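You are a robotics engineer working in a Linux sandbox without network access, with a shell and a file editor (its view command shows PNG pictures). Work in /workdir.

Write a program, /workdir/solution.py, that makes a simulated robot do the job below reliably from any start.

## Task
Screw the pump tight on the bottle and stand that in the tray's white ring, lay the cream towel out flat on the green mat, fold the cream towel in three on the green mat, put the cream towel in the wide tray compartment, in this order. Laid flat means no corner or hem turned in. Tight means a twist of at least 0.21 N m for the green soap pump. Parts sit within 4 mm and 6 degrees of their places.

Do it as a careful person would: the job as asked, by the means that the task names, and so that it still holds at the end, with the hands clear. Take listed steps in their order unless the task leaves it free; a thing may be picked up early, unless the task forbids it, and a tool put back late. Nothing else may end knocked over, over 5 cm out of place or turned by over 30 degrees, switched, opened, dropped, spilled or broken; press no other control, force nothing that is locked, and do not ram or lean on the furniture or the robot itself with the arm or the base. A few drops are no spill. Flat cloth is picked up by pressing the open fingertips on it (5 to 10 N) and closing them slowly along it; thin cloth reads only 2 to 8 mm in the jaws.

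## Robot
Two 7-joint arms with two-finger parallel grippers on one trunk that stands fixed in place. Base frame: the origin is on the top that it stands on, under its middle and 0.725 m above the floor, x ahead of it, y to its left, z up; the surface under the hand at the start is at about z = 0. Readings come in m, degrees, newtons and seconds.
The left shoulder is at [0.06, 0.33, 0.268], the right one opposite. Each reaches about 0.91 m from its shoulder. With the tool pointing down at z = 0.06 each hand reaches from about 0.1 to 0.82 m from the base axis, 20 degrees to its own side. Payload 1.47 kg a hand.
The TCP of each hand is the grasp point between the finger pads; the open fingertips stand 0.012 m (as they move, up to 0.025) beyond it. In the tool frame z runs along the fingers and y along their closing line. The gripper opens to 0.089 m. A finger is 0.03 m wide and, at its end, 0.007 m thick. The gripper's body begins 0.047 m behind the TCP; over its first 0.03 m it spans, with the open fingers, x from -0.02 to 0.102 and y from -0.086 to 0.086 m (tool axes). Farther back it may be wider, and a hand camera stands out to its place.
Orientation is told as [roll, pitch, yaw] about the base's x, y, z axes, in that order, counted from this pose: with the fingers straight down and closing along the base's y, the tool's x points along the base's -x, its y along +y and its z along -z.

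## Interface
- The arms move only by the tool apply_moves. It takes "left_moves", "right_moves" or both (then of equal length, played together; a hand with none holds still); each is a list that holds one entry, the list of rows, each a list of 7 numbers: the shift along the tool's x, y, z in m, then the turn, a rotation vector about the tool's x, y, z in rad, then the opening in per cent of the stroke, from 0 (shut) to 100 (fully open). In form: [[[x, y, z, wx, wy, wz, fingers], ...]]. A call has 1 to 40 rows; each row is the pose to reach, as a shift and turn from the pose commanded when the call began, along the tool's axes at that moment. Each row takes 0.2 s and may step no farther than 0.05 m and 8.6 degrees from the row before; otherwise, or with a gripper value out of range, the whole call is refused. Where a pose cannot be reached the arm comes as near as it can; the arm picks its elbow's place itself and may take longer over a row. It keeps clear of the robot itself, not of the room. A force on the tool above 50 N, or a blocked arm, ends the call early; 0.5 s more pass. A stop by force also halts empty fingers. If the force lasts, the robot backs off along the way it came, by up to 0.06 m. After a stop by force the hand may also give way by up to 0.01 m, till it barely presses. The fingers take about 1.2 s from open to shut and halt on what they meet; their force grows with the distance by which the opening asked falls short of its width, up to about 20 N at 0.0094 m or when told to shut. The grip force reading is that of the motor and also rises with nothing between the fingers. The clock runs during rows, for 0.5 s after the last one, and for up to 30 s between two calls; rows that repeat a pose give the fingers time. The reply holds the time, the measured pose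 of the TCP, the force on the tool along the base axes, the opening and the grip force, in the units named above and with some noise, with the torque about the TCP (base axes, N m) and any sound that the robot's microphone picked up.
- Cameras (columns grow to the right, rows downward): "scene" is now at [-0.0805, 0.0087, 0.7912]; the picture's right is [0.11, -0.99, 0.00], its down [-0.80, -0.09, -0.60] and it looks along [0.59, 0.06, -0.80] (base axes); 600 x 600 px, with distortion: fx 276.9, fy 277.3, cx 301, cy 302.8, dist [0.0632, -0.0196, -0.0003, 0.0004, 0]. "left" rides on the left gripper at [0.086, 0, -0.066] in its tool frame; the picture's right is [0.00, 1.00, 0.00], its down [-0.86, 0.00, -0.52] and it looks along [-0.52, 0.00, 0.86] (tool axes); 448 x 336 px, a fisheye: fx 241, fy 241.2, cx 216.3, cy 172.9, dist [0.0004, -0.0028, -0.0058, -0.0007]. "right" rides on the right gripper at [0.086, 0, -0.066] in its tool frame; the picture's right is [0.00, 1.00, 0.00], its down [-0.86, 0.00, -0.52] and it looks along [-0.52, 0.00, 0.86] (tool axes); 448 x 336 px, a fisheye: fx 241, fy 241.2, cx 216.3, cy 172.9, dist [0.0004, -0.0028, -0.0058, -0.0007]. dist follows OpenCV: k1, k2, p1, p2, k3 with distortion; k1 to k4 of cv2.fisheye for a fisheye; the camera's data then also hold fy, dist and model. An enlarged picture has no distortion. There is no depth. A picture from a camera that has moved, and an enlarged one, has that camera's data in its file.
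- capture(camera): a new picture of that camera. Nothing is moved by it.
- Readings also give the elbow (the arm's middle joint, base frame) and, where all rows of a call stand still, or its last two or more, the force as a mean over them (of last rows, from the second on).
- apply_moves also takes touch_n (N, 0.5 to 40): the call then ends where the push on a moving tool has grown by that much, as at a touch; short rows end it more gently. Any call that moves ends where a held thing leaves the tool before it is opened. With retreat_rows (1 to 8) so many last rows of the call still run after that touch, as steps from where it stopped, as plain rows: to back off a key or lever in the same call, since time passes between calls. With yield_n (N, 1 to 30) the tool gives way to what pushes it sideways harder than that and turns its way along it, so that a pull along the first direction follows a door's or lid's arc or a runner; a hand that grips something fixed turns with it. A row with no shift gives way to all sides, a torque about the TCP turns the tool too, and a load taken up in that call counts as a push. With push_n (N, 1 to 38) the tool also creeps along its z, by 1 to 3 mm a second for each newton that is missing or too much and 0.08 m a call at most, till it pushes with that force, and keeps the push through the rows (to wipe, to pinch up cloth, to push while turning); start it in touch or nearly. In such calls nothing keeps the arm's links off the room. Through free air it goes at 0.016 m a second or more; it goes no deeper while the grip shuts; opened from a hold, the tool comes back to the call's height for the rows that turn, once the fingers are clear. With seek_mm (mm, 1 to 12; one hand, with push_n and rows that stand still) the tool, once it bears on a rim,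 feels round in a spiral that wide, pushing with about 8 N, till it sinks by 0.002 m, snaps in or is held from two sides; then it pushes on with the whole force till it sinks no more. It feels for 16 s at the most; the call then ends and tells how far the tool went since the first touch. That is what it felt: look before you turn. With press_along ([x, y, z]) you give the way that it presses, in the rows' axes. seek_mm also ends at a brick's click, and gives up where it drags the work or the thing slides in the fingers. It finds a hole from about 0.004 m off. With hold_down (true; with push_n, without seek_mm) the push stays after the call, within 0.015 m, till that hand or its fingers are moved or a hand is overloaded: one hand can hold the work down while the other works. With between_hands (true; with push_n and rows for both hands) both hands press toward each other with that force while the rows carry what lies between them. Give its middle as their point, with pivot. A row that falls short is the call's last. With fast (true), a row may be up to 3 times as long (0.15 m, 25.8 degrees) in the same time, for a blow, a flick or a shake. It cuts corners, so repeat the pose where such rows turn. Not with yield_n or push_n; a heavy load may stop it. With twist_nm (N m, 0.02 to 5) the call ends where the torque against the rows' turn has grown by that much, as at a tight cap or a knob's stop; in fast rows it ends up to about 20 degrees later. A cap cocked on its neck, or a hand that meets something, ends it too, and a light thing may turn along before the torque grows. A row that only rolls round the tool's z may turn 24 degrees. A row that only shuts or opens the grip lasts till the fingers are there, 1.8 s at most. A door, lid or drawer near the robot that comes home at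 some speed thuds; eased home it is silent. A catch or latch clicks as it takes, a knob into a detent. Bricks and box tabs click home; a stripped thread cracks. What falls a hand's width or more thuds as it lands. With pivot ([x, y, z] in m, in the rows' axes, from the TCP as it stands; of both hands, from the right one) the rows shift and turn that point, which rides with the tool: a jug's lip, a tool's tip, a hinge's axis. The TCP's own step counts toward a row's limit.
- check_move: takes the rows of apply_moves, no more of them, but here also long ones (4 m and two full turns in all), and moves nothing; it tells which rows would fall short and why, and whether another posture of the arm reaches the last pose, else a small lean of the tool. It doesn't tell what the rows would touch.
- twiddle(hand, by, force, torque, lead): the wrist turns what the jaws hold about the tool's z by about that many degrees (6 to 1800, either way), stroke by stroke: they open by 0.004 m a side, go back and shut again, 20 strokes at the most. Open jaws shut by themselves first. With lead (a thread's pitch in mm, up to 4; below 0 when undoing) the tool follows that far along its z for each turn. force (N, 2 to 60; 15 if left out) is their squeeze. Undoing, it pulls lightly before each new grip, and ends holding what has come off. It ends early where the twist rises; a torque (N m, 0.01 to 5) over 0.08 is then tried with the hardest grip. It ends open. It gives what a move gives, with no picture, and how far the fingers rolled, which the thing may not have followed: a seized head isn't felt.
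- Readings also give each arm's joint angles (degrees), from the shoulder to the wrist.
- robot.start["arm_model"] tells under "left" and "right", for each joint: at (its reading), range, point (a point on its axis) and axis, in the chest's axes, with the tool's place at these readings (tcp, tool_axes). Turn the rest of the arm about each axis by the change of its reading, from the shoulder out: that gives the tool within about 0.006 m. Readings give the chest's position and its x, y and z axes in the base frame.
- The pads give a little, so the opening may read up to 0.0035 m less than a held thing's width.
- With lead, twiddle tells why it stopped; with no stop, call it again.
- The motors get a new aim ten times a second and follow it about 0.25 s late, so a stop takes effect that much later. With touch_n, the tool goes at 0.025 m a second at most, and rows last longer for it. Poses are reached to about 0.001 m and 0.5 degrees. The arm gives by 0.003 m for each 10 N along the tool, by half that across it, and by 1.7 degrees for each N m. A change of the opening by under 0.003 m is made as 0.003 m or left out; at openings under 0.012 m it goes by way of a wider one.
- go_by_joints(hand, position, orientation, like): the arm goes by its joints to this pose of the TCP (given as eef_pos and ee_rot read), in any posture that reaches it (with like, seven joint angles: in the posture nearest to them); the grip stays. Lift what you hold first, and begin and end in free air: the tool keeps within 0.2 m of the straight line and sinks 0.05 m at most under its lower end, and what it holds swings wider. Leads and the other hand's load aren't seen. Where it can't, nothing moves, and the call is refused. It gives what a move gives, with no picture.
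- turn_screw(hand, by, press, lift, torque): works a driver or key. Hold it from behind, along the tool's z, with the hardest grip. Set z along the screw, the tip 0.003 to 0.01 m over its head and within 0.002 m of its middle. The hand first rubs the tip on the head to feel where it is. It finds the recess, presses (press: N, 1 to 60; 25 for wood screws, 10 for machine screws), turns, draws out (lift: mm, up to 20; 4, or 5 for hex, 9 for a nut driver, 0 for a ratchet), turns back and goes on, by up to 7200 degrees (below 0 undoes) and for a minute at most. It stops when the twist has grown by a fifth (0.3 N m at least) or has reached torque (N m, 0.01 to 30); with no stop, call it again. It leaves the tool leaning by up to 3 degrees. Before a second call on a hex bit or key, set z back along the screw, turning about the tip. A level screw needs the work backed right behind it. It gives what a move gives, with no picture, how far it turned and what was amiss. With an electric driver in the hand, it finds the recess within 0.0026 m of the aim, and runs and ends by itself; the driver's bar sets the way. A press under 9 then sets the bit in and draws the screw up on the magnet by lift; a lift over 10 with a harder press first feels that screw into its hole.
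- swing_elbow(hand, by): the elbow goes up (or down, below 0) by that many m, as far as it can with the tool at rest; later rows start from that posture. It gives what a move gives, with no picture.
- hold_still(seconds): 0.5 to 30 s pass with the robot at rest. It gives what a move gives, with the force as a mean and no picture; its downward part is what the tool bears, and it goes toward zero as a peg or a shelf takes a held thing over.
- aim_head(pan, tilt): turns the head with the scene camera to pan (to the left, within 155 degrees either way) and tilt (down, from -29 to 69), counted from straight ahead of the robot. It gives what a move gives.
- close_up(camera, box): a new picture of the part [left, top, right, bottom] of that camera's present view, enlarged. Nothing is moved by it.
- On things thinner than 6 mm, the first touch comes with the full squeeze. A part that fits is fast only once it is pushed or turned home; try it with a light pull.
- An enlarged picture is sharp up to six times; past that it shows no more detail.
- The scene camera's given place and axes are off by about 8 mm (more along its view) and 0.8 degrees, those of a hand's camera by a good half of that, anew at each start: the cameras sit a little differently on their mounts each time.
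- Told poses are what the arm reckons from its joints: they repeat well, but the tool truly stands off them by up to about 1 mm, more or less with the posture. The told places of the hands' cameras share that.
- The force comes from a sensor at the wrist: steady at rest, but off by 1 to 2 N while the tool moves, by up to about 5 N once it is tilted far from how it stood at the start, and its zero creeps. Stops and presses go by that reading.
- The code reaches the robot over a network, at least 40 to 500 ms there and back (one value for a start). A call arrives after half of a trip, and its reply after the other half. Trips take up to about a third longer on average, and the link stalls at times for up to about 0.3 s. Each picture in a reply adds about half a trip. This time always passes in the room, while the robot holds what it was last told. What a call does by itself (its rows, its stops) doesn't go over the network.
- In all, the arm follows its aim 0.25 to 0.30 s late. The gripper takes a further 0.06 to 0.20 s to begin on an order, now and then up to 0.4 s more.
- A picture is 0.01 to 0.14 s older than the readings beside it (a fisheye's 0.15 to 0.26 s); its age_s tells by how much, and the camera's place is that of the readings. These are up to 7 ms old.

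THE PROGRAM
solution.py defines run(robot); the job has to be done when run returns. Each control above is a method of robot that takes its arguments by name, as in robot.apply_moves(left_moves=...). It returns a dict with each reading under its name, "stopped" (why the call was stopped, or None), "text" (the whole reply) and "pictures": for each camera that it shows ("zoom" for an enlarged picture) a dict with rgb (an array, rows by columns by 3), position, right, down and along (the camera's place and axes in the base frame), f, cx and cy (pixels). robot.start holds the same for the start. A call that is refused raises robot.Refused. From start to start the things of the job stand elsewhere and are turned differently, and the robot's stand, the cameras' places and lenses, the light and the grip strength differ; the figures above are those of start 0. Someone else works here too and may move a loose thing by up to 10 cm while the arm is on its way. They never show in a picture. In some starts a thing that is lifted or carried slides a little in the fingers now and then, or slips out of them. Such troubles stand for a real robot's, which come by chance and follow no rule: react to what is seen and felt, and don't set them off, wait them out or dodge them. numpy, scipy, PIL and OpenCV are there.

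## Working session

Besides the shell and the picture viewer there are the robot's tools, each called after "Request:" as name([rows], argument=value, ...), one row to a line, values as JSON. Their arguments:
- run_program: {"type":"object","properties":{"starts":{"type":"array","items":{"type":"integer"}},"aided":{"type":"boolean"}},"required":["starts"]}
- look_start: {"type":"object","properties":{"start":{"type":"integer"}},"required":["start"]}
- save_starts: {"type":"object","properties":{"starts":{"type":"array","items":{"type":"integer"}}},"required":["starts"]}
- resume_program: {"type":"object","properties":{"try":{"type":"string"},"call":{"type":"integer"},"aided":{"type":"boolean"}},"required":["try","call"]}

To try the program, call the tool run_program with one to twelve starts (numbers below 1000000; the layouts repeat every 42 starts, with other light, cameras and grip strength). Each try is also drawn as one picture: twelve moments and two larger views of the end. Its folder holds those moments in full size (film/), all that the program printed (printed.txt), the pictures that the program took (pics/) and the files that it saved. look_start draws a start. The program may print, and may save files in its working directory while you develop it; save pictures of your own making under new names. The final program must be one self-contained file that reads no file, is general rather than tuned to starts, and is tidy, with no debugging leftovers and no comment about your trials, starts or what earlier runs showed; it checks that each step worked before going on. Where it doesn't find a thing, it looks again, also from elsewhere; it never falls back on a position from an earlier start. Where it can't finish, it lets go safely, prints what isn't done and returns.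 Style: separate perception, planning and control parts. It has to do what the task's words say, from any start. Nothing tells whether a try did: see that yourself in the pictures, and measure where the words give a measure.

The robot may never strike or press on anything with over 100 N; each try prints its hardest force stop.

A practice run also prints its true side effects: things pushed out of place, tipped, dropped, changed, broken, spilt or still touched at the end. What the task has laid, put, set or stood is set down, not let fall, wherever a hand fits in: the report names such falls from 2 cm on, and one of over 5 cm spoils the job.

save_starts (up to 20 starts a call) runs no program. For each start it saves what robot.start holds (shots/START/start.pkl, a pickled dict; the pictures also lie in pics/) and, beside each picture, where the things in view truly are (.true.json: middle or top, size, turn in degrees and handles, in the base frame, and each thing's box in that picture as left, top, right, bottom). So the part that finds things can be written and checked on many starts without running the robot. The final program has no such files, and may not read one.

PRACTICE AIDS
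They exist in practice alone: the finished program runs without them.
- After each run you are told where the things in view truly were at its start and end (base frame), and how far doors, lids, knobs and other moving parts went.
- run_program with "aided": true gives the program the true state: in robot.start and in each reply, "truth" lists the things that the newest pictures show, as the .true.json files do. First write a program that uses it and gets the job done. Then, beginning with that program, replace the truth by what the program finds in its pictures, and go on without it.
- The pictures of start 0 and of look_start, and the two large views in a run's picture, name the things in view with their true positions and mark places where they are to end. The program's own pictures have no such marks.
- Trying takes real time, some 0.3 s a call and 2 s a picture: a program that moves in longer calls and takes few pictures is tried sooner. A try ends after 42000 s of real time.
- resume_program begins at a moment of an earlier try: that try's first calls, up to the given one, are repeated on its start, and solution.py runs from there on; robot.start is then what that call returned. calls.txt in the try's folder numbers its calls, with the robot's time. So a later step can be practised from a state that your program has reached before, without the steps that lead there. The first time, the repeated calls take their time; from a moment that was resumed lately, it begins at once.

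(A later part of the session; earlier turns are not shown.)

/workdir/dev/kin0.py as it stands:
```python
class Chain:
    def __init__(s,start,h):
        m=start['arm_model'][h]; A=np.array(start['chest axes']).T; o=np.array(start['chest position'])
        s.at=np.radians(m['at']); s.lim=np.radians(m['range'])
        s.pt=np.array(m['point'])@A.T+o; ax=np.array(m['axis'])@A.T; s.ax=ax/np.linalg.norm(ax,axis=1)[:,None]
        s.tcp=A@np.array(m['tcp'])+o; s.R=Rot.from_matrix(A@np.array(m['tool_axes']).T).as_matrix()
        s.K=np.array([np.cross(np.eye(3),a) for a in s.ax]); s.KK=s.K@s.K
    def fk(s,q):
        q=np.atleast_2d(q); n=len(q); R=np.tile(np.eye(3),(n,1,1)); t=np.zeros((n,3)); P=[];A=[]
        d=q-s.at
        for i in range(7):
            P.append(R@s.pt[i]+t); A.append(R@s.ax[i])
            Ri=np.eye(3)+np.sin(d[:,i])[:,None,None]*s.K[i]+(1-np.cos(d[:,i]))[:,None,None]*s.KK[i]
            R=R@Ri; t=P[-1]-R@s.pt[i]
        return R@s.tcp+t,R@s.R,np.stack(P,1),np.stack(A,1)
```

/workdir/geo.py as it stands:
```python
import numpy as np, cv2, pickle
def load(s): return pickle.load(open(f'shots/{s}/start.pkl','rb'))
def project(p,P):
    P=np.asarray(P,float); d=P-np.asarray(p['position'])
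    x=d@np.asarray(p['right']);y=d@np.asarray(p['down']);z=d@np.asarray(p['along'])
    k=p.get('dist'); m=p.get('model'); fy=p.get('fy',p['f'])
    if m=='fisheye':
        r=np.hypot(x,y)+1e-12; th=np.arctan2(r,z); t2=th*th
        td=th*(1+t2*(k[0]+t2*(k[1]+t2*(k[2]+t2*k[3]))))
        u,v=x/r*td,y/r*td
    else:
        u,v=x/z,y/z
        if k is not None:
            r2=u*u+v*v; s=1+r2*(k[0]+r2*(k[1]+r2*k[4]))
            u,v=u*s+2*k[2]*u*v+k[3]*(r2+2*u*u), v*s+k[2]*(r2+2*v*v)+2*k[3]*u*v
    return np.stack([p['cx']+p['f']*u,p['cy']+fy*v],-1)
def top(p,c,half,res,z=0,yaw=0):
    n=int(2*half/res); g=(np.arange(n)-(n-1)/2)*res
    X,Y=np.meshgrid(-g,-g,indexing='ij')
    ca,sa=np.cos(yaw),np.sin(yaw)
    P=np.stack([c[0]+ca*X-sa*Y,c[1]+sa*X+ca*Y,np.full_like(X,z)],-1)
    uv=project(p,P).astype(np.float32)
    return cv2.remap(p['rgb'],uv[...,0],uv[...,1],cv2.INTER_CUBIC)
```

View /workdir/v/t.jpg

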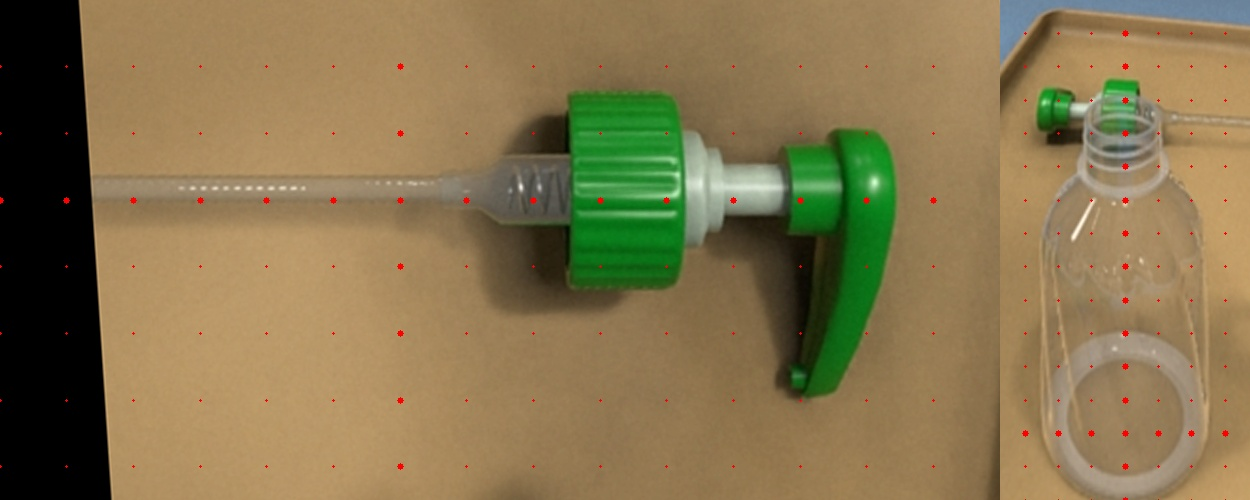

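```bash
cd /workdir; mkdir -p src; cat > src/00_head.py <<'E'
"""Screws the pump on the bottle, stands it in the ring, then flattens, folds and stows the towel.

Parts, in this order: geometry, perception, planning, control, and the job itself.
Lengths are in metres; angles are in degrees, except for joint vectors (radians).
"""
import itertools

import cv2
import numpy as np
from scipy import ndimage, optimize
from scipy.spatial.transform import Rotation

HANDS = ("left", "right")
OTHER = {"left": "right", "right": "left"}
SIDE = {"left": 1.0, "right": -1.0}
UP = np.array([0.0, 0.0, 1.0])
TOOL_DOWN = np.diag([-1.0, 1.0, -1.0])
STROKE = 0.089
CAMERA_IN_TOOL = np.array([0.086, 0.0, -0.066])
CAMERA_PITCH = 31.1


class Failure(Exception):
    """A step could not be done."""


E
cat > src/10_geom.py <<'E'
# ---------------------------------------------------------------- geometry

def unit(v):
    v = np.asarray(v, float)
    return v / np.linalg.norm(v, axis=-1, keepdims=True)


def at_height(point, z):
    return np.array([point[0], point[1], z], float)


def heading(yaw):
    return np.array([np.cos(np.radians(yaw)), np.sin(np.radians(yaw)), 0.0])


def bearing(v):
    return float(np.degrees(np.arctan2(v[1], v[0])))


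def wrap(angle, period=360.0):
    return (angle + period / 2) % period - period / 2


def turn(axis, angle):
    return Rotation.from_rotvec(unit(axis) * angle, degrees=True).as_matrix()


def tool(yaw, lean=0.0):
    """Tool axes with the fingers down, leaning towards `yaw`; the camera is then above."""
    return turn(UP, yaw) @ turn([0, 1, 0], -lean) @ TOOL_DOWN


def axes_from_reading(angles):
    return Rotation.from_euler("xyz", angles, degrees=True).as_matrix() @ TOOL_DOWN


def reading_from_axes(axes):
    return Rotation.from_matrix(axes @ TOOL_DOWN.T).as_euler("xyz", degrees=True)


def viewpoint(target, yaw, distance, depression=90.0):
    """Tool pose from which the hand's camera looks at a target."""
    axes = tool(yaw, 90.0 - depression - CAMERA_PITCH)
    sight = tool(yaw, 90.0 - depression)[:, 2]
    return np.asarray(target) - sight * distance - axes @ CAMERA_IN_TOOL, axes


def steps_between(a, b, step, step_angle):
    angle = np.degrees(Rotation.from_matrix(a[1].T @ b[1]).magnitude())
    return max(1, int(np.ceil(max(np.linalg.norm(b[0] - a[0]) / step, angle / step_angle) - 1e-6)))


def interpolate(a, b, count):
    """`count` poses from just after pose a up to pose b."""
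    spin = Rotation.from_matrix(a[1].T @ b[1]).as_rotvec()
    return [(a[0] + (b[0] - a[0]) * t, a[1] @ Rotation.from_rotvec(spin * t).as_matrix())
            for t in np.arange(1, count + 1) / count]


E
cat > dev/track_test.py <<'E'
exec(open('src/00_head.py').read()); exec(open('src/10_geom.py').read())
Rot=Rotation
exec(open('dev/kin0.py').read())
import pickle,glob
from geo import load
np.set_printoptions(precision=1,suppress=True,linewidth=200)
def step(c,q,p,R,w):
    P,Rr,pt,ax=c.fk(q)
    e=np.r_[p-P[0],0.25*Rotation.from_matrix(R@Rr[0].T).as_rotvec()]
    J=np.vstack([np.cross(ax[0],P[0]-pt[0]).T,0.25*ax[0].T])
    return q+w*(J.T@np.linalg.solve((J*w)@J.T+1e-4*np.eye(6),e))
for f,s in [('runs/008_start1',1),('runs/008_start3',3),('runs/007_start9',9),('runs/007_start2',2)]:
  L=pickle.load(open(f+'/log.pkl','rb')); d=load(s)
  for prev,a,kw,aft in L:
    for k,v in a.items():
        h=k[:-6]; c=Chain(d,h); q0=np.radians(prev[h+'_joint angles']); q1=np.array(aft[h+'_joint angles'])
        if abs(q1-np.degrees(q0)).max()<10 or kw: continue
        p0=np.array(prev[h+'_eef_pos']);R0_=axes_from_reading(prev[h+'_ee_rot'])
        q=q0.copy()
        for r in v[0]:
            for _ in range(3): q=step(c,q,p0+R0_@r[:3],R0_@Rotation.from_rotvec(r[3:6]).as_matrix(),np.ones(7))
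        print(h,np.degrees(q0),'->',q1,' pred err',np.degrees(q)-q1)
E
PYTHONPATH=. python3 dev/track_test.py; python3 - <<'E'
import pickle,collections,re
o=pickle.load(open('/workdir/runs/008_start1/out.pkl','rb'))
c=collections.Counter(re.sub(r'[\d.]+','#',v.split('(',1)[-1]) for v in o.values())
for k,n in c.most_common(14): print(n,k)
E
grep -m3 "joint angles" runs/008_start1/printed.txt
```

```text
136 every row is in reach
46 row #: the arm would meet the robot's body; short by # m and # degrees; another posture of the arm reaches the last pose)
13 row #: joint #, # at its end (# is at the shoulder); short by # m and # degrees; another posture of the arm reaches the last pose)
8 row #: joint #, # at its end (# is at the shoulder); short by # m and # degrees; no clear posture reaches the last pose from here)
8 row #: joint #, # at its end (# is at the shoulder); short by # m and # degrees; no clear posture reaches the last pose from here; it does with the tool turned by [#, #, #] degrees about the base axes)
8 row #: the arm would meet the robot's body; short by # m and # degrees; no clear posture reaches the last pose from here)
5 row #: the arm would meet the other arm; short by # m and # degrees; no clear posture reaches the last pose from here; it does with the tool turned by [-#, #, #] degrees about the base axes)
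4 row #: the arm would meet the other arm; short by # m and # degrees; no clear posture reaches the last pose from here; it does with the tool turned by [-#, -#, -#] degrees about the base axes)
4 row #: the arm would meet the robot's body; short by # m and # degrees; no clear posture reaches the last pose from here; it does with the tool turned by [-#, #, #] degrees about the base axes)
3 row #: the arm would meet the other arm; short by # m and # degrees; no clear posture reaches the last pose from here; it does with the tool turned by [-#, -#, #] degrees about the base axes)
3 row #: the arm would meet the robot's body; short by # m and # degrees; no clear posture reaches the last pose from here; it does with the tool turned by [#, #, -#] degrees about the base axes)
3 row #: joint # at its end (# is at the shoulder); short by # m and # degrees; no clear posture reaches the last pose from here; it does with the tool turned by [#, #, #] degrees about the base axes)
2 row #: the arm would meet the robot's body; short by # m and # degrees; no clear posture reaches the last pose from here; it does with the tool turned by [-#, #, -#] degrees about the base axes)
2 row #: the arm would meet the robot's body; short by # m and # degrees; no clear posture reaches the last pose from here; it does with the tool turned by [#, #, #] degrees about the base axes)
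left_joint angles: [-0.4, -27.2, 0.3, 130.9, 0.1, 76.4, 0.0]
right_joint angles: [76.8, -39.4, -46.4, 129.9, -28.0, 80.7, -137.5]
left_joint angles: [-0.3, -27.2, 0.3, 130.9, 0.1, 76.4, -0.1]Traceback (most recent call last):
  File "/workdir/dev/track_test.py", line 1, in <module>
    exec(open('src/00_head.py').read()); exec(open('src/10_geom.py').read())
    ~~~~^^^^^^^^^^^^^^^^^^^^^^^^^^^^^^^
  File "<string>", line 8, in <module>
ModuleNotFoundError: No module named 'cv2'
```

```bash
cd /workdir; echo $PYTHONPATH; PYTHONPATH=.:$PYTHONPATH python3 dev/track_test.py
```

```text
right [  0.3 -27.2  -0.1 130.9  -0.2  76.4   0.1] -> [ -6.6 -10.4 -15.2 107.7  -2.8  82.5 -21.3]  pred err [ 0.2 -0.2  0.   0.2 -0.2 -0.1  0.3]
left [ -0.3 -27.2   0.3 130.9   0.1  76.4  -0.1] -> [ 10.6 -27.   24.4 128.2  10.9  77.   30. ]  pred err [-0.3 -0.1  0.1  0.2  0.2 -0.1 -0.1]
left [  0.9 -27.3  -0.8 130.9  -0.2  76.2   0.3] -> [ -6.  -10.6 -15.8 107.8  -2.7  82.4 -21. ]  pred err [ 0.3 -0.  -0.2  0.  -0.   0.   0. ]
right [ -0.4 -27.2   0.4 130.9   0.   76.2   0. ] -> [ 10.6 -26.9  24.3 127.9  10.9  77.2  30. ]  pred err [-0.3  0.1  0.2  0.2  0.  -0.3 -0.1]
left [  32.5   -7.3    8.7  109.1    1.1   78.1 -139.2] -> [ 33.8  27.6   3.7 112.3  -3.   40.2 -42.2]  pred err [ 0.6 -0.  -0.7 -0.   0.8 -0.  -0.7]
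left [ 33.1  29.8   4.3 112.2  -2.8  38.  -42.5] -> [ 32.1  20.1   5.3 110.5  -2.1  49.5 -43. ]  pred err [ 0.4 -0.3 -0.3 -0.6  0.4  0.7 -0.4]
left [ 32.1  20.1   5.3 110.5  -2.1  49.5 -43. ] -> [ 28.3  -6.2   5.2  82.2   0.8 104.  -47.9]  pred err [ 1.2 -0.  -1.2  0.2 -0.1 -0.1 -0.1]
left [  40.4   -7.2    1.1  116.1    0.1   71.1 -138.6] -> [  37.7   20.8    1.   123.3   -0.7   35.8 -120.1]  pred err [ 1.3  0.1 -1.4 -0.2  0.9  0.2 -0.9]
left [  36.7   23.2    1.8  122.8   -0.9   34.3 -120.8] -> [  35.6   12.7    3.1  120.7   -0.6   46.9 -120.9]  pred err [ 0.8 -0.2 -1.  -0.4  0.4  0.6 -0.3]
left [  35.6   12.7    3.1  120.7   -0.6   46.9 -120.9] -> [  31.7   -6.2    2.2   82.2    0.5  104.4 -125.9]  pred err [ 1.4  0.2 -1.5 -0.3 -0.2  0.1 -0. ]
```

```bash
cd /workdir; cat > src/30_arm.py <<'E'
# ---------------------------------------------------------------- planning: the arms

# Balls that cover an arm: (link, x, y, z, radius), from the shoulder with all joints at zero.
ARM_BALLS = np.array([
    (0, 0, 0, -0.235, 0.060), (0, 0, 0, -0.160, 0.052), (1, 0, 0, -0.080, 0.055),
    (1, 0, 0, 0.000, 0.085), (2, 0, 0, 0.100, 0.070), (2, 0, 0, 0.190, 0.055),
    (3, 0.045, 0, 0.285, 0.078), (4, -0.020, 0, 0.360, 0.060), (4, -0.025, 0, 0.450, 0.048),
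    (5, -0.025, 0, 0.545, 0.052), (5, -0.025, 0, 0.635, 0.062), (6, -0.101, 0, 0.640, 0.052),
    (6, -0.101, 0, 0.710, 0.044)])
# Balls that cover a gripper and its camera: (x, y, z, radius) in the tool frame.
HAND_BALLS = np.array([
    (0, 0, -0.125, 0.040), (0, 0, -0.075, 0.030), (0.048, 0, -0.095, 0.022), (0.084, 0, -0.073, 0.024),
    (0, 0.050, -0.062, 0.022), (0, -0.050, -0.062, 0.022), (0, 0.025, -0.020, 0.017), (0, -0.025, -0.020, 0.017)])
BALL_RADII = np.r_[ARM_BALLS[:, 4], HAND_BALLS[:, 3]]
FIRST_HAND_BALL = len(ARM_BALLS)
FIRST_WRIST_BALL = FIRST_HAND_BALL - 3
# The head's pole with its bracket: (x, y, z, radius).
POLE_BALLS = np.array([(0, 0, 0.03, 0.045), (0, 0, 0.09, 0.04), (0.035, 0, 0.135, 0.028)]
                      + [(-0.01 - 0.05 * z, 0, z, 0.028) for z in np.arange(0.18, 0.7, 0.05)]
                      + [(-0.08, 0, 0.78, 0.08)])


def ball_gaps(a, radii_a, b, radii_b):
    """Smallest gap between two sets of balls; the leading axes are batches."""
    distance = np.linalg.norm(a[..., :, None, :] - b[..., None, :, :], axis=-1)
    return (distance - radii_a[:, None] - radii_b[None, :]).min(axis=(-1, -2))


class Arm:
    """Kinematics of one arm. Every method works on a batch of joint vectors."""

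    def __init__(self, start, hand):
        model = start["arm_model"][hand]
        chest, origin = np.array(start["chest axes"]).T, np.array(start["chest position"])
        self.hand = hand
        self.limits = np.radians(model["range"])
        self.balls_at_zero = np.zeros((len(ARM_BALLS), 3))
        self._describe(np.array(model["point"]) @ chest.T + origin, np.array(model["axis"]) @ chest.T,
                       chest @ model["tcp"] + origin, chest @ np.array(model["tool_axes"]).T)
        tcp, axes, points, directions, _ = self.forward(-np.radians([model["at"]]))
        self._describe(points[0], directions[0], tcp[0], axes[0])
        self.shoulder = self.points[0]
        self.balls_at_zero = self.shoulder + ARM_BALLS[:, 1:4]

    def _describe(self, points, directions, tcp, axes):
        self.points, self.directions, self.tcp = points, unit(directions), tcp
        self.axes = Rotation.from_matrix(axes).as_matrix()
        self.cross = np.array([np.cross(np.eye(3), d) for d in self.directions])

    def forward(self, q):
        """TCP, tool axes, joint points, joint axes and the frames of the links."""
        rotation, shift = np.tile(np.eye(3), (len(q), 1, 1)), np.zeros((len(q), 3))
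        points, directions, frames = [], [], []
        for i, k in enumerate(self.cross):
            frames.append((rotation, shift))
            points.append(rotation @ self.points[i] + shift)
            directions.append(rotation @ self.directions[i])
            angle = q[:, i, None, None]
            rotation = rotation @ (np.eye(3) + np.sin(angle) * k + (1 - np.cos(angle)) * (k @ k))
            shift = points[-1] - rotation @ self.points[i]
        return rotation @ self.tcp + shift, rotation @ self.axes, np.stack(points, 1), np.stack(directions, 1), frames

    def balls(self, q):
        tcp, axes, _, _, frames = self.forward(q)
        arm = [frames[int(link)][0] @ centre + frames[int(link)][1]
               for link, centre in zip(ARM_BALLS[:, 0], self.balls_at_zero)]
        hand = tcp[:, None] + HAND_BALLS[:, :3] @ axes.transpose(0, 2, 1)
        return np.concatenate([np.stack(arm, 1), hand], 1)

    def solve(self, q, position, axes, rounds):
        """Least joint motion from q towards a pose; gives the joints and the miss that is left."""
        for _ in range(rounds):
            tcp, now, points, directions, _ = self.forward(q)
            spin = Rotation.from_matrix(axes @ now.transpose(0, 2, 1)).as_rotvec()
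            error = np.concatenate([position - tcp, 0.25 * spin], 1)
            jacobian = np.concatenate([np.cross(directions, tcp[:, None] - points), 0.25 * directions], 2)
            gram = jacobian.transpose(0, 2, 1) @ jacobian + 2e-4 * np.eye(6)
            change = (jacobian @ np.linalg.solve(gram, error[..., None]))[..., 0]
            q = q + change / np.maximum(1.0, np.abs(change).max(1, keepdims=True) / 0.5)
        return q, np.linalg.norm(error, axis=1)

    def postures(self, positions, axes):
        """Postures with the elbow swung variously for each pose, and the pose that each belongs to."""
        swings = np.radians([-100, -70, -40, -15, 15, 40, 70, 100])
        owner = np.repeat(np.arange(len(positions)), len(swings))
        swing = np.tile(swings, len(positions))
        positions, axes = positions[owner], axes[owner]
        wrist = positions - 0.2 * axes[:, :, 2] - self.shoulder
        sense = self.directions[0, 2]
        azimuth = np.arctan2(wrist[:, 1], wrist[:, 0])
        roll = np.arctan2(axes[:, 1, 0], axes[:, 0, 0]) - azimuth
        far = np.clip((np.linalg.norm(wrist[:, :2], axis=1) - 0.3) / 0.35, 0, 1)
        q = np.stack([sense * (azimuth + swing * (1 - 0.7 * far)), -0.6 + 1.2 * far, -sense * swing * 0.8,
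                      2.3 - 1.5 * far, 0 * far, 1.3 + 0 * far, -sense * wrap(roll, 2 * np.pi)], 1)
        q, miss = self.solve(q, positions, axes, 24)
        q = wrap(q, 2 * np.pi)
        good = (miss < 1e-3) & (self.room_in_joints(q) > 0.03) & (np.abs(q[:, 4]) < 2.6)
        return q[good], owner[good]

    def room_in_joints(self, q):
        room = np.minimum(q - self.limits[:, 0], self.limits[:, 1] - q)
        return np.minimum(room.min(1), q[:, 3] - 0.12)

    def clearance(self, balls, obstacles):
        """Smallest gap of the arm to itself, the pole, the table and other balls (x, y, z, radius)."""
        radii, wrist, hand = BALL_RADII, FIRST_WRIST_BALL, FIRST_HAND_BALL
        gaps = [ball_gaps(balls[:, wrist:], radii[wrist:], balls[:, :6], radii[:6]),
                ball_gaps(balls[:, hand:], radii[hand:], balls[:, 6:wrist], radii[6:wrist]) + 0.01,
                ball_gaps(balls[:, 4:], radii[4:], POLE_BALLS[:, :3], POLE_BALLS[:, 3]),
                (balls[:, 4:hand, 2] - radii[4:hand]).min(1) - 0.01,
                (balls[:, hand:-2, 2] - radii[hand:-2]).min(1) + 0.005]
        if len(obstacles):
            gaps.append(ball_gaps(balls[:, 4:], radii[4:], obstacles[:, :3], obstacles[:, 3]))
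        return np.min(gaps, axis=0)


E
cat > dev/ov.py <<'E'
for f in ['00_head','10_geom','30_arm']: exec(open(f'src/{f}.py').read())
from geo import load,project
ims=[]
for s in (0,9,12,13):
    d=load(s); p=d['pictures']['scene']; im=p['rgb'][:,:,::-1].copy()
    def draw(B,r):
        for b,rr in zip(B,r):
            z=(b-p['position'])@p['along']
            if z<0.1: continue
            uv=project(p,b)
            cv2.circle(im,tuple(np.clip(uv,-2000,2000).astype(int)),int(rr/z*p['f']),(0,0,255),1)
    for h in HANDS:
        a=Arm(d,h); q=np.radians([d[h+'_joint angles']]); draw(a.balls(q)[0],BALL_RADII)
        print(a.forward(q)[0],d[h+'_eef_pos'],a.clearance(a.balls(q),[]))
        Q,o=a.postures(np.array([d[h+'_eef_pos']]),tool(150)[None]); 
        if s==0: print(np.degrees(Q).round())
    draw(POLE_BALLS[:,:3],POLE_BALLS[:,3]); ims.append(im)
cv2.imwrite('v/t.jpg',np.vstack([np.hstack(ims[:2]),np.hstack(ims[2:])]))
E
python3 dev/ov.py
```

```text
[[0.35354688 0.16870552 0.33179232]] [0.3533, 0.1684, 0.3319] [0.13012631]
[[ 80. -38. -37. 125. -21.  87.  21.]
 [ 74. -35. -33. 126. -18.  85.  18.]
 [ 60. -31. -23. 126. -12.  83.  11.]
 [ 41. -28.  -9. 126.  -4.  82.   3.]
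 [ 17. -28.   9. 126.   4.  82.  -6.]
 [ -2. -31.  23. 126.  12.  83. -13.]
 [-16. -35.  33. 126.  18.  85. -20.]
 [-23. -38.  37. 125.  21.  87. -23.]]
[[ 0.4298075  -0.17079373  0.29718301]] [0.4302, -0.1708, 0.2972] [0.13508178]
[[-30. -22.  46. 120.  16.  76.  39.]
 [-28. -21.  43. 120.  15.  76.  40.]
 [ -8. -17.  27. 121.   8.  74.  46.]
 [ 11. -15.  11. 121.   3.  74.  51.]
 [ 35. -15. -11. 121.  -3.  74.  56.]
 [ 55. -17. -27. 121.  -8.  74.  60.]
 [ 74. -21. -43. 120. -15.  76.  66.]
 [ 77. -22. -46. 120. -16.  76.  68.]]
[[0.38958649 0.03491727 0.32360163]] [0.3899, 0.035, 0.3238] [0.13429473]
[[ 0.36365593 -0.36139368  0.33109094]] [0.3639, -0.3616, 0.3308] [0.0788586]
[[ 0.46223848 -0.02616343  0.33601283]] [0.4616, -0.0263, 0.3362] [0.12994924]
[[ 0.06887917 -0.73053592  0.28571928]] [0.0684, -0.7304, 0.286] [0.1386513]
[[0.41438903 0.2054807  0.29162997]] [0.4151, 0.2052, 0.292] [0.13733796]
[[ 0.37568384 -0.11015052  0.34314295]] [0.3757, -0.1099, 0.3434] [0.13157154]
```

View /workdir/v/t.jpg

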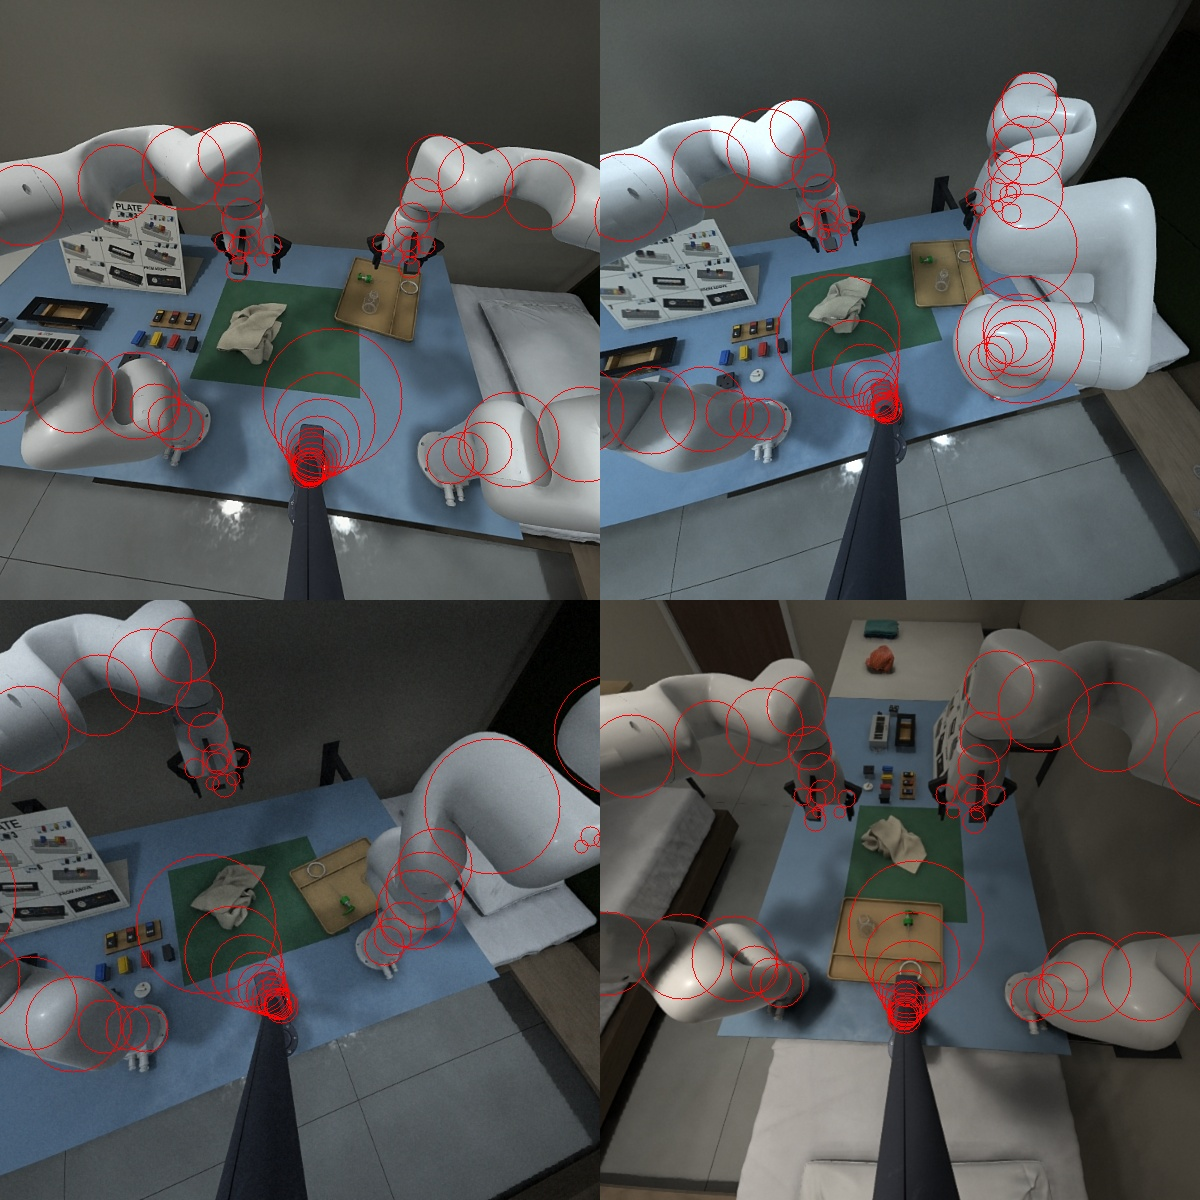

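```bash
cd /workdir; python3 - <<'E'
s=open('src/30_arm.py').read()
a=s.index('# Balls that cover an arm'); b=s.index('# Balls that cover a gripper')
s=s[:a]+'''# Balls that cover the right arm: (link, x, y, z, radius), from the shoulder with all joints at zero.
ARM_BALLS = np.array([
    (0, 0, 0, -0.235, 0.060), (0, 0, 0, -0.160, 0.052), (1, 0, 0, -0.080, 0.052), (1, 0, 0, 0.000, 0.058),
    (2, 0, 0.085, 0.000, 0.055), (2, 0, 0.080, 0.105, 0.052), (2, 0, 0, 0.130, 0.055), (2, 0, 0, 0.210, 0.050),
    (3, 0.045, 0, 0.285, 0.062), (4, 0.050, -0.085, 0.293, 0.052), (4, -0.010, -0.075, 0.385, 0.050),
    (4, -0.025, 0, 0.420, 0.050), (4, -0.025, 0, 0.490, 0.046), (5, -0.025, 0.025, 0.560, 0.048),
    (5, -0.025, 0.045, 0.635, 0.046), (6, -0.025, -0.020, 0.635, 0.048), (6, -0.101, 0, 0.635, 0.048),
    (6, -0.101, 0, 0.705, 0.044)])
'''+s[b:]
s=s.replace("FIRST_WRIST_BALL = FIRST_HAND_BALL - 3","FIRST_WRIST_BALL = FIRST_HAND_BALL - 4\nFIRST_ELBOW_BALL = 8")
s=s.replace("self.shoulder + ARM_BALLS[:, 1:4]","self.shoulder + ARM_BALLS[:, 1:4] * [1, -SIDE[hand], 1]")
s=s.replace("(-0.01 - 0.05 * z, 0, z, 0.028)","(-0.01 - 0.17 * z, 0, z, 0.028)").replace("(-0.08, 0, 0.78, 0.08)","(-0.13, 0, 0.78, 0.09)")
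s=s.replace("(0.035, 0, 0.135, 0.028)","(0.04, 0, 0.125, 0.026)")
a=s.index('        radii, wrist, hand ='); b=s.index('        return np.min(gaps')
s=s[:a]+'''        radii, elbow, wrist, hand = BALL_RADII, FIRST_ELBOW_BALL, FIRST_WRIST_BALL, FIRST_HAND_BALL
        gaps = [ball_gaps(balls[:, wrist:], radii[wrist:], balls[:, :elbow], radii[:elbow]),
                ball_gaps(balls[:, hand:], radii[hand:], balls[:, elbow:wrist + 2], radii[elbow:wrist + 2]) + 0.01,
                ball_gaps(balls[:, 4:], radii[4:], POLE_BALLS[:, :3], POLE_BALLS[:, 3]),
                (balls[:, 4:hand, 2] - radii[4:hand]).min(1) - 0.01,
                (balls[:, hand:-2, 2] - radii[hand:-2]).min(1) + 0.005]
        if len(obstacles):
            gaps.append(ball_gaps(balls[:, 4:], radii[4:], obstacles[:, :3], obstacles[:, 3]))
'''+s[b:]
open('src/30_arm.py','w').write(s)
E
sed -i 's/^    draw(POLE.*/    draw(POLE_BALLS[:8,:3],POLE_BALLS[:8,3]); ims.append(im)/; s/for s in (0,9,12,13)/for s in (0,9,17,11)/' dev/ov.py; python3 dev/ov.py >/dev/null
```

```text
(no output)
```

View /workdir/v/t.jpg

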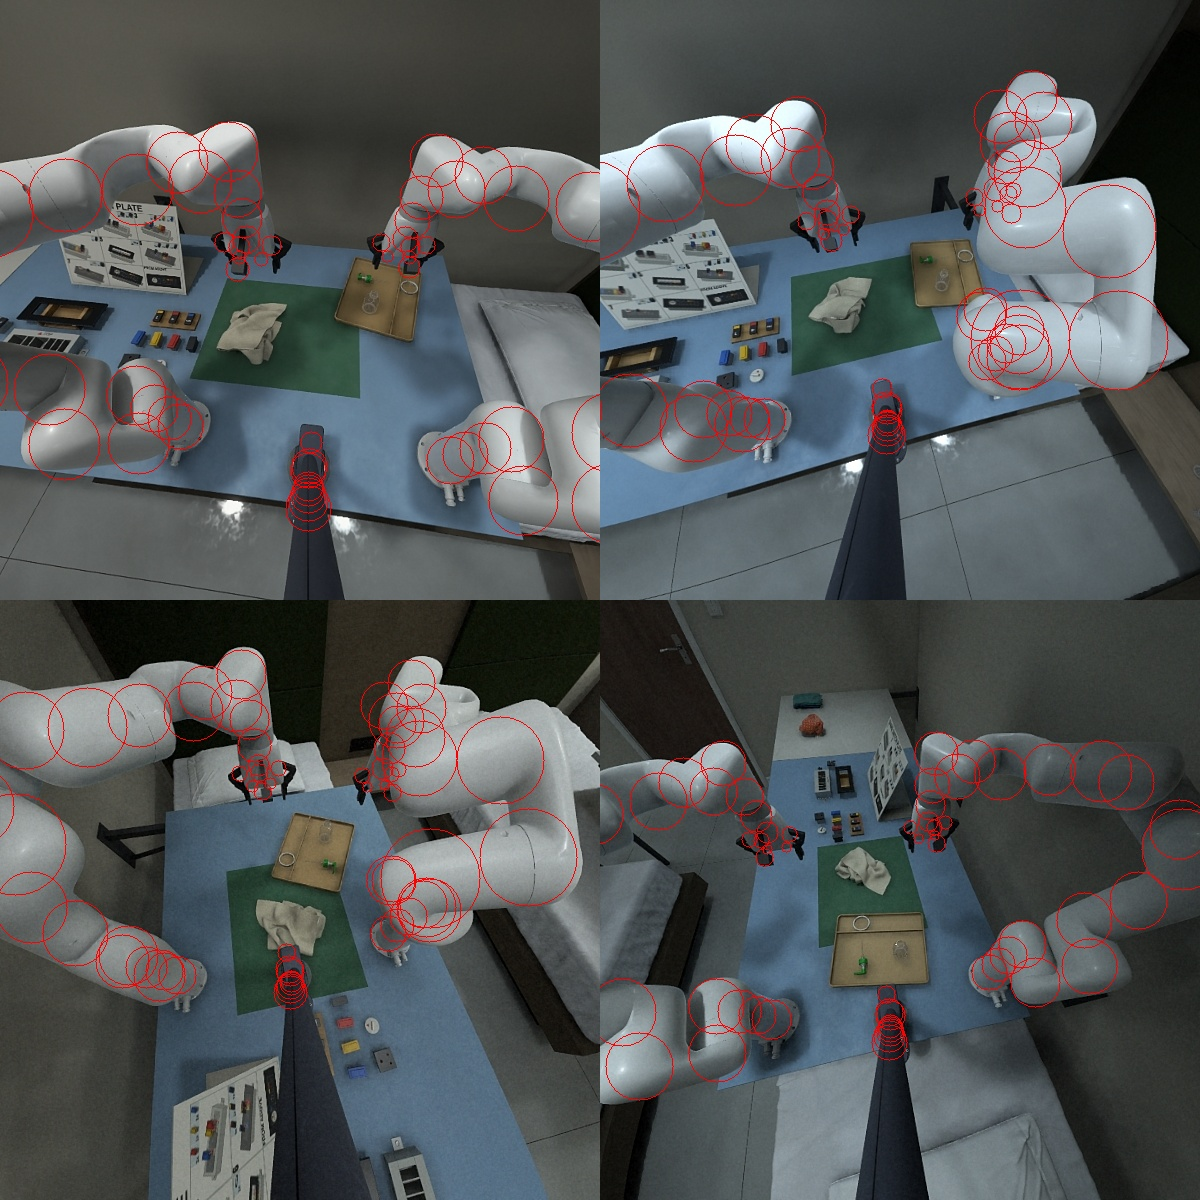

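```bash
cd /workdir; python3 - <<'E'
s=open('src/30_arm.py').read()
s=s.replace("(5, -0.025, 0.025, 0.560, 0.048)","(5, -0.025, -0.050, 0.555, 0.042)").replace("(5, -0.025, 0.045, 0.635, 0.046), (6, -0.025, -0.020, 0.635, 0.048)","(5, -0.025, -0.055, 0.635, 0.044), (6, -0.025, 0.010, 0.635, 0.048)")
open('src/30_arm.py','w').write(s)
from geo import *
ims=[]
for s,c in ((9,(0.4,0.2)),(17,(0.1,0.1)),(11,(0.6,-0.1))):
    p=load(s)['pictures']['scene']
    im=top(p,c,0.75,0.0025,0.0)[:,:,::-1].copy(); im=np.clip(im*1.4,0,255).astype(np.uint8)
    for x in np.arange(-1,1.5,0.1):
        for y in np.arange(-1,1.01,0.1):
            u,v=int(300-(y-c[1])/0.0025),int(300-(x-c[0])/0.0025)
            cv2.circle(im,(u,v),3 if abs(x)<.01 or abs(y)<.01 else 1,(0,0,255),-1)
    ims.append(im)
cv2.imwrite('v/t.jpg',np.hstack(ims))
E
```

```text
(no output)
```

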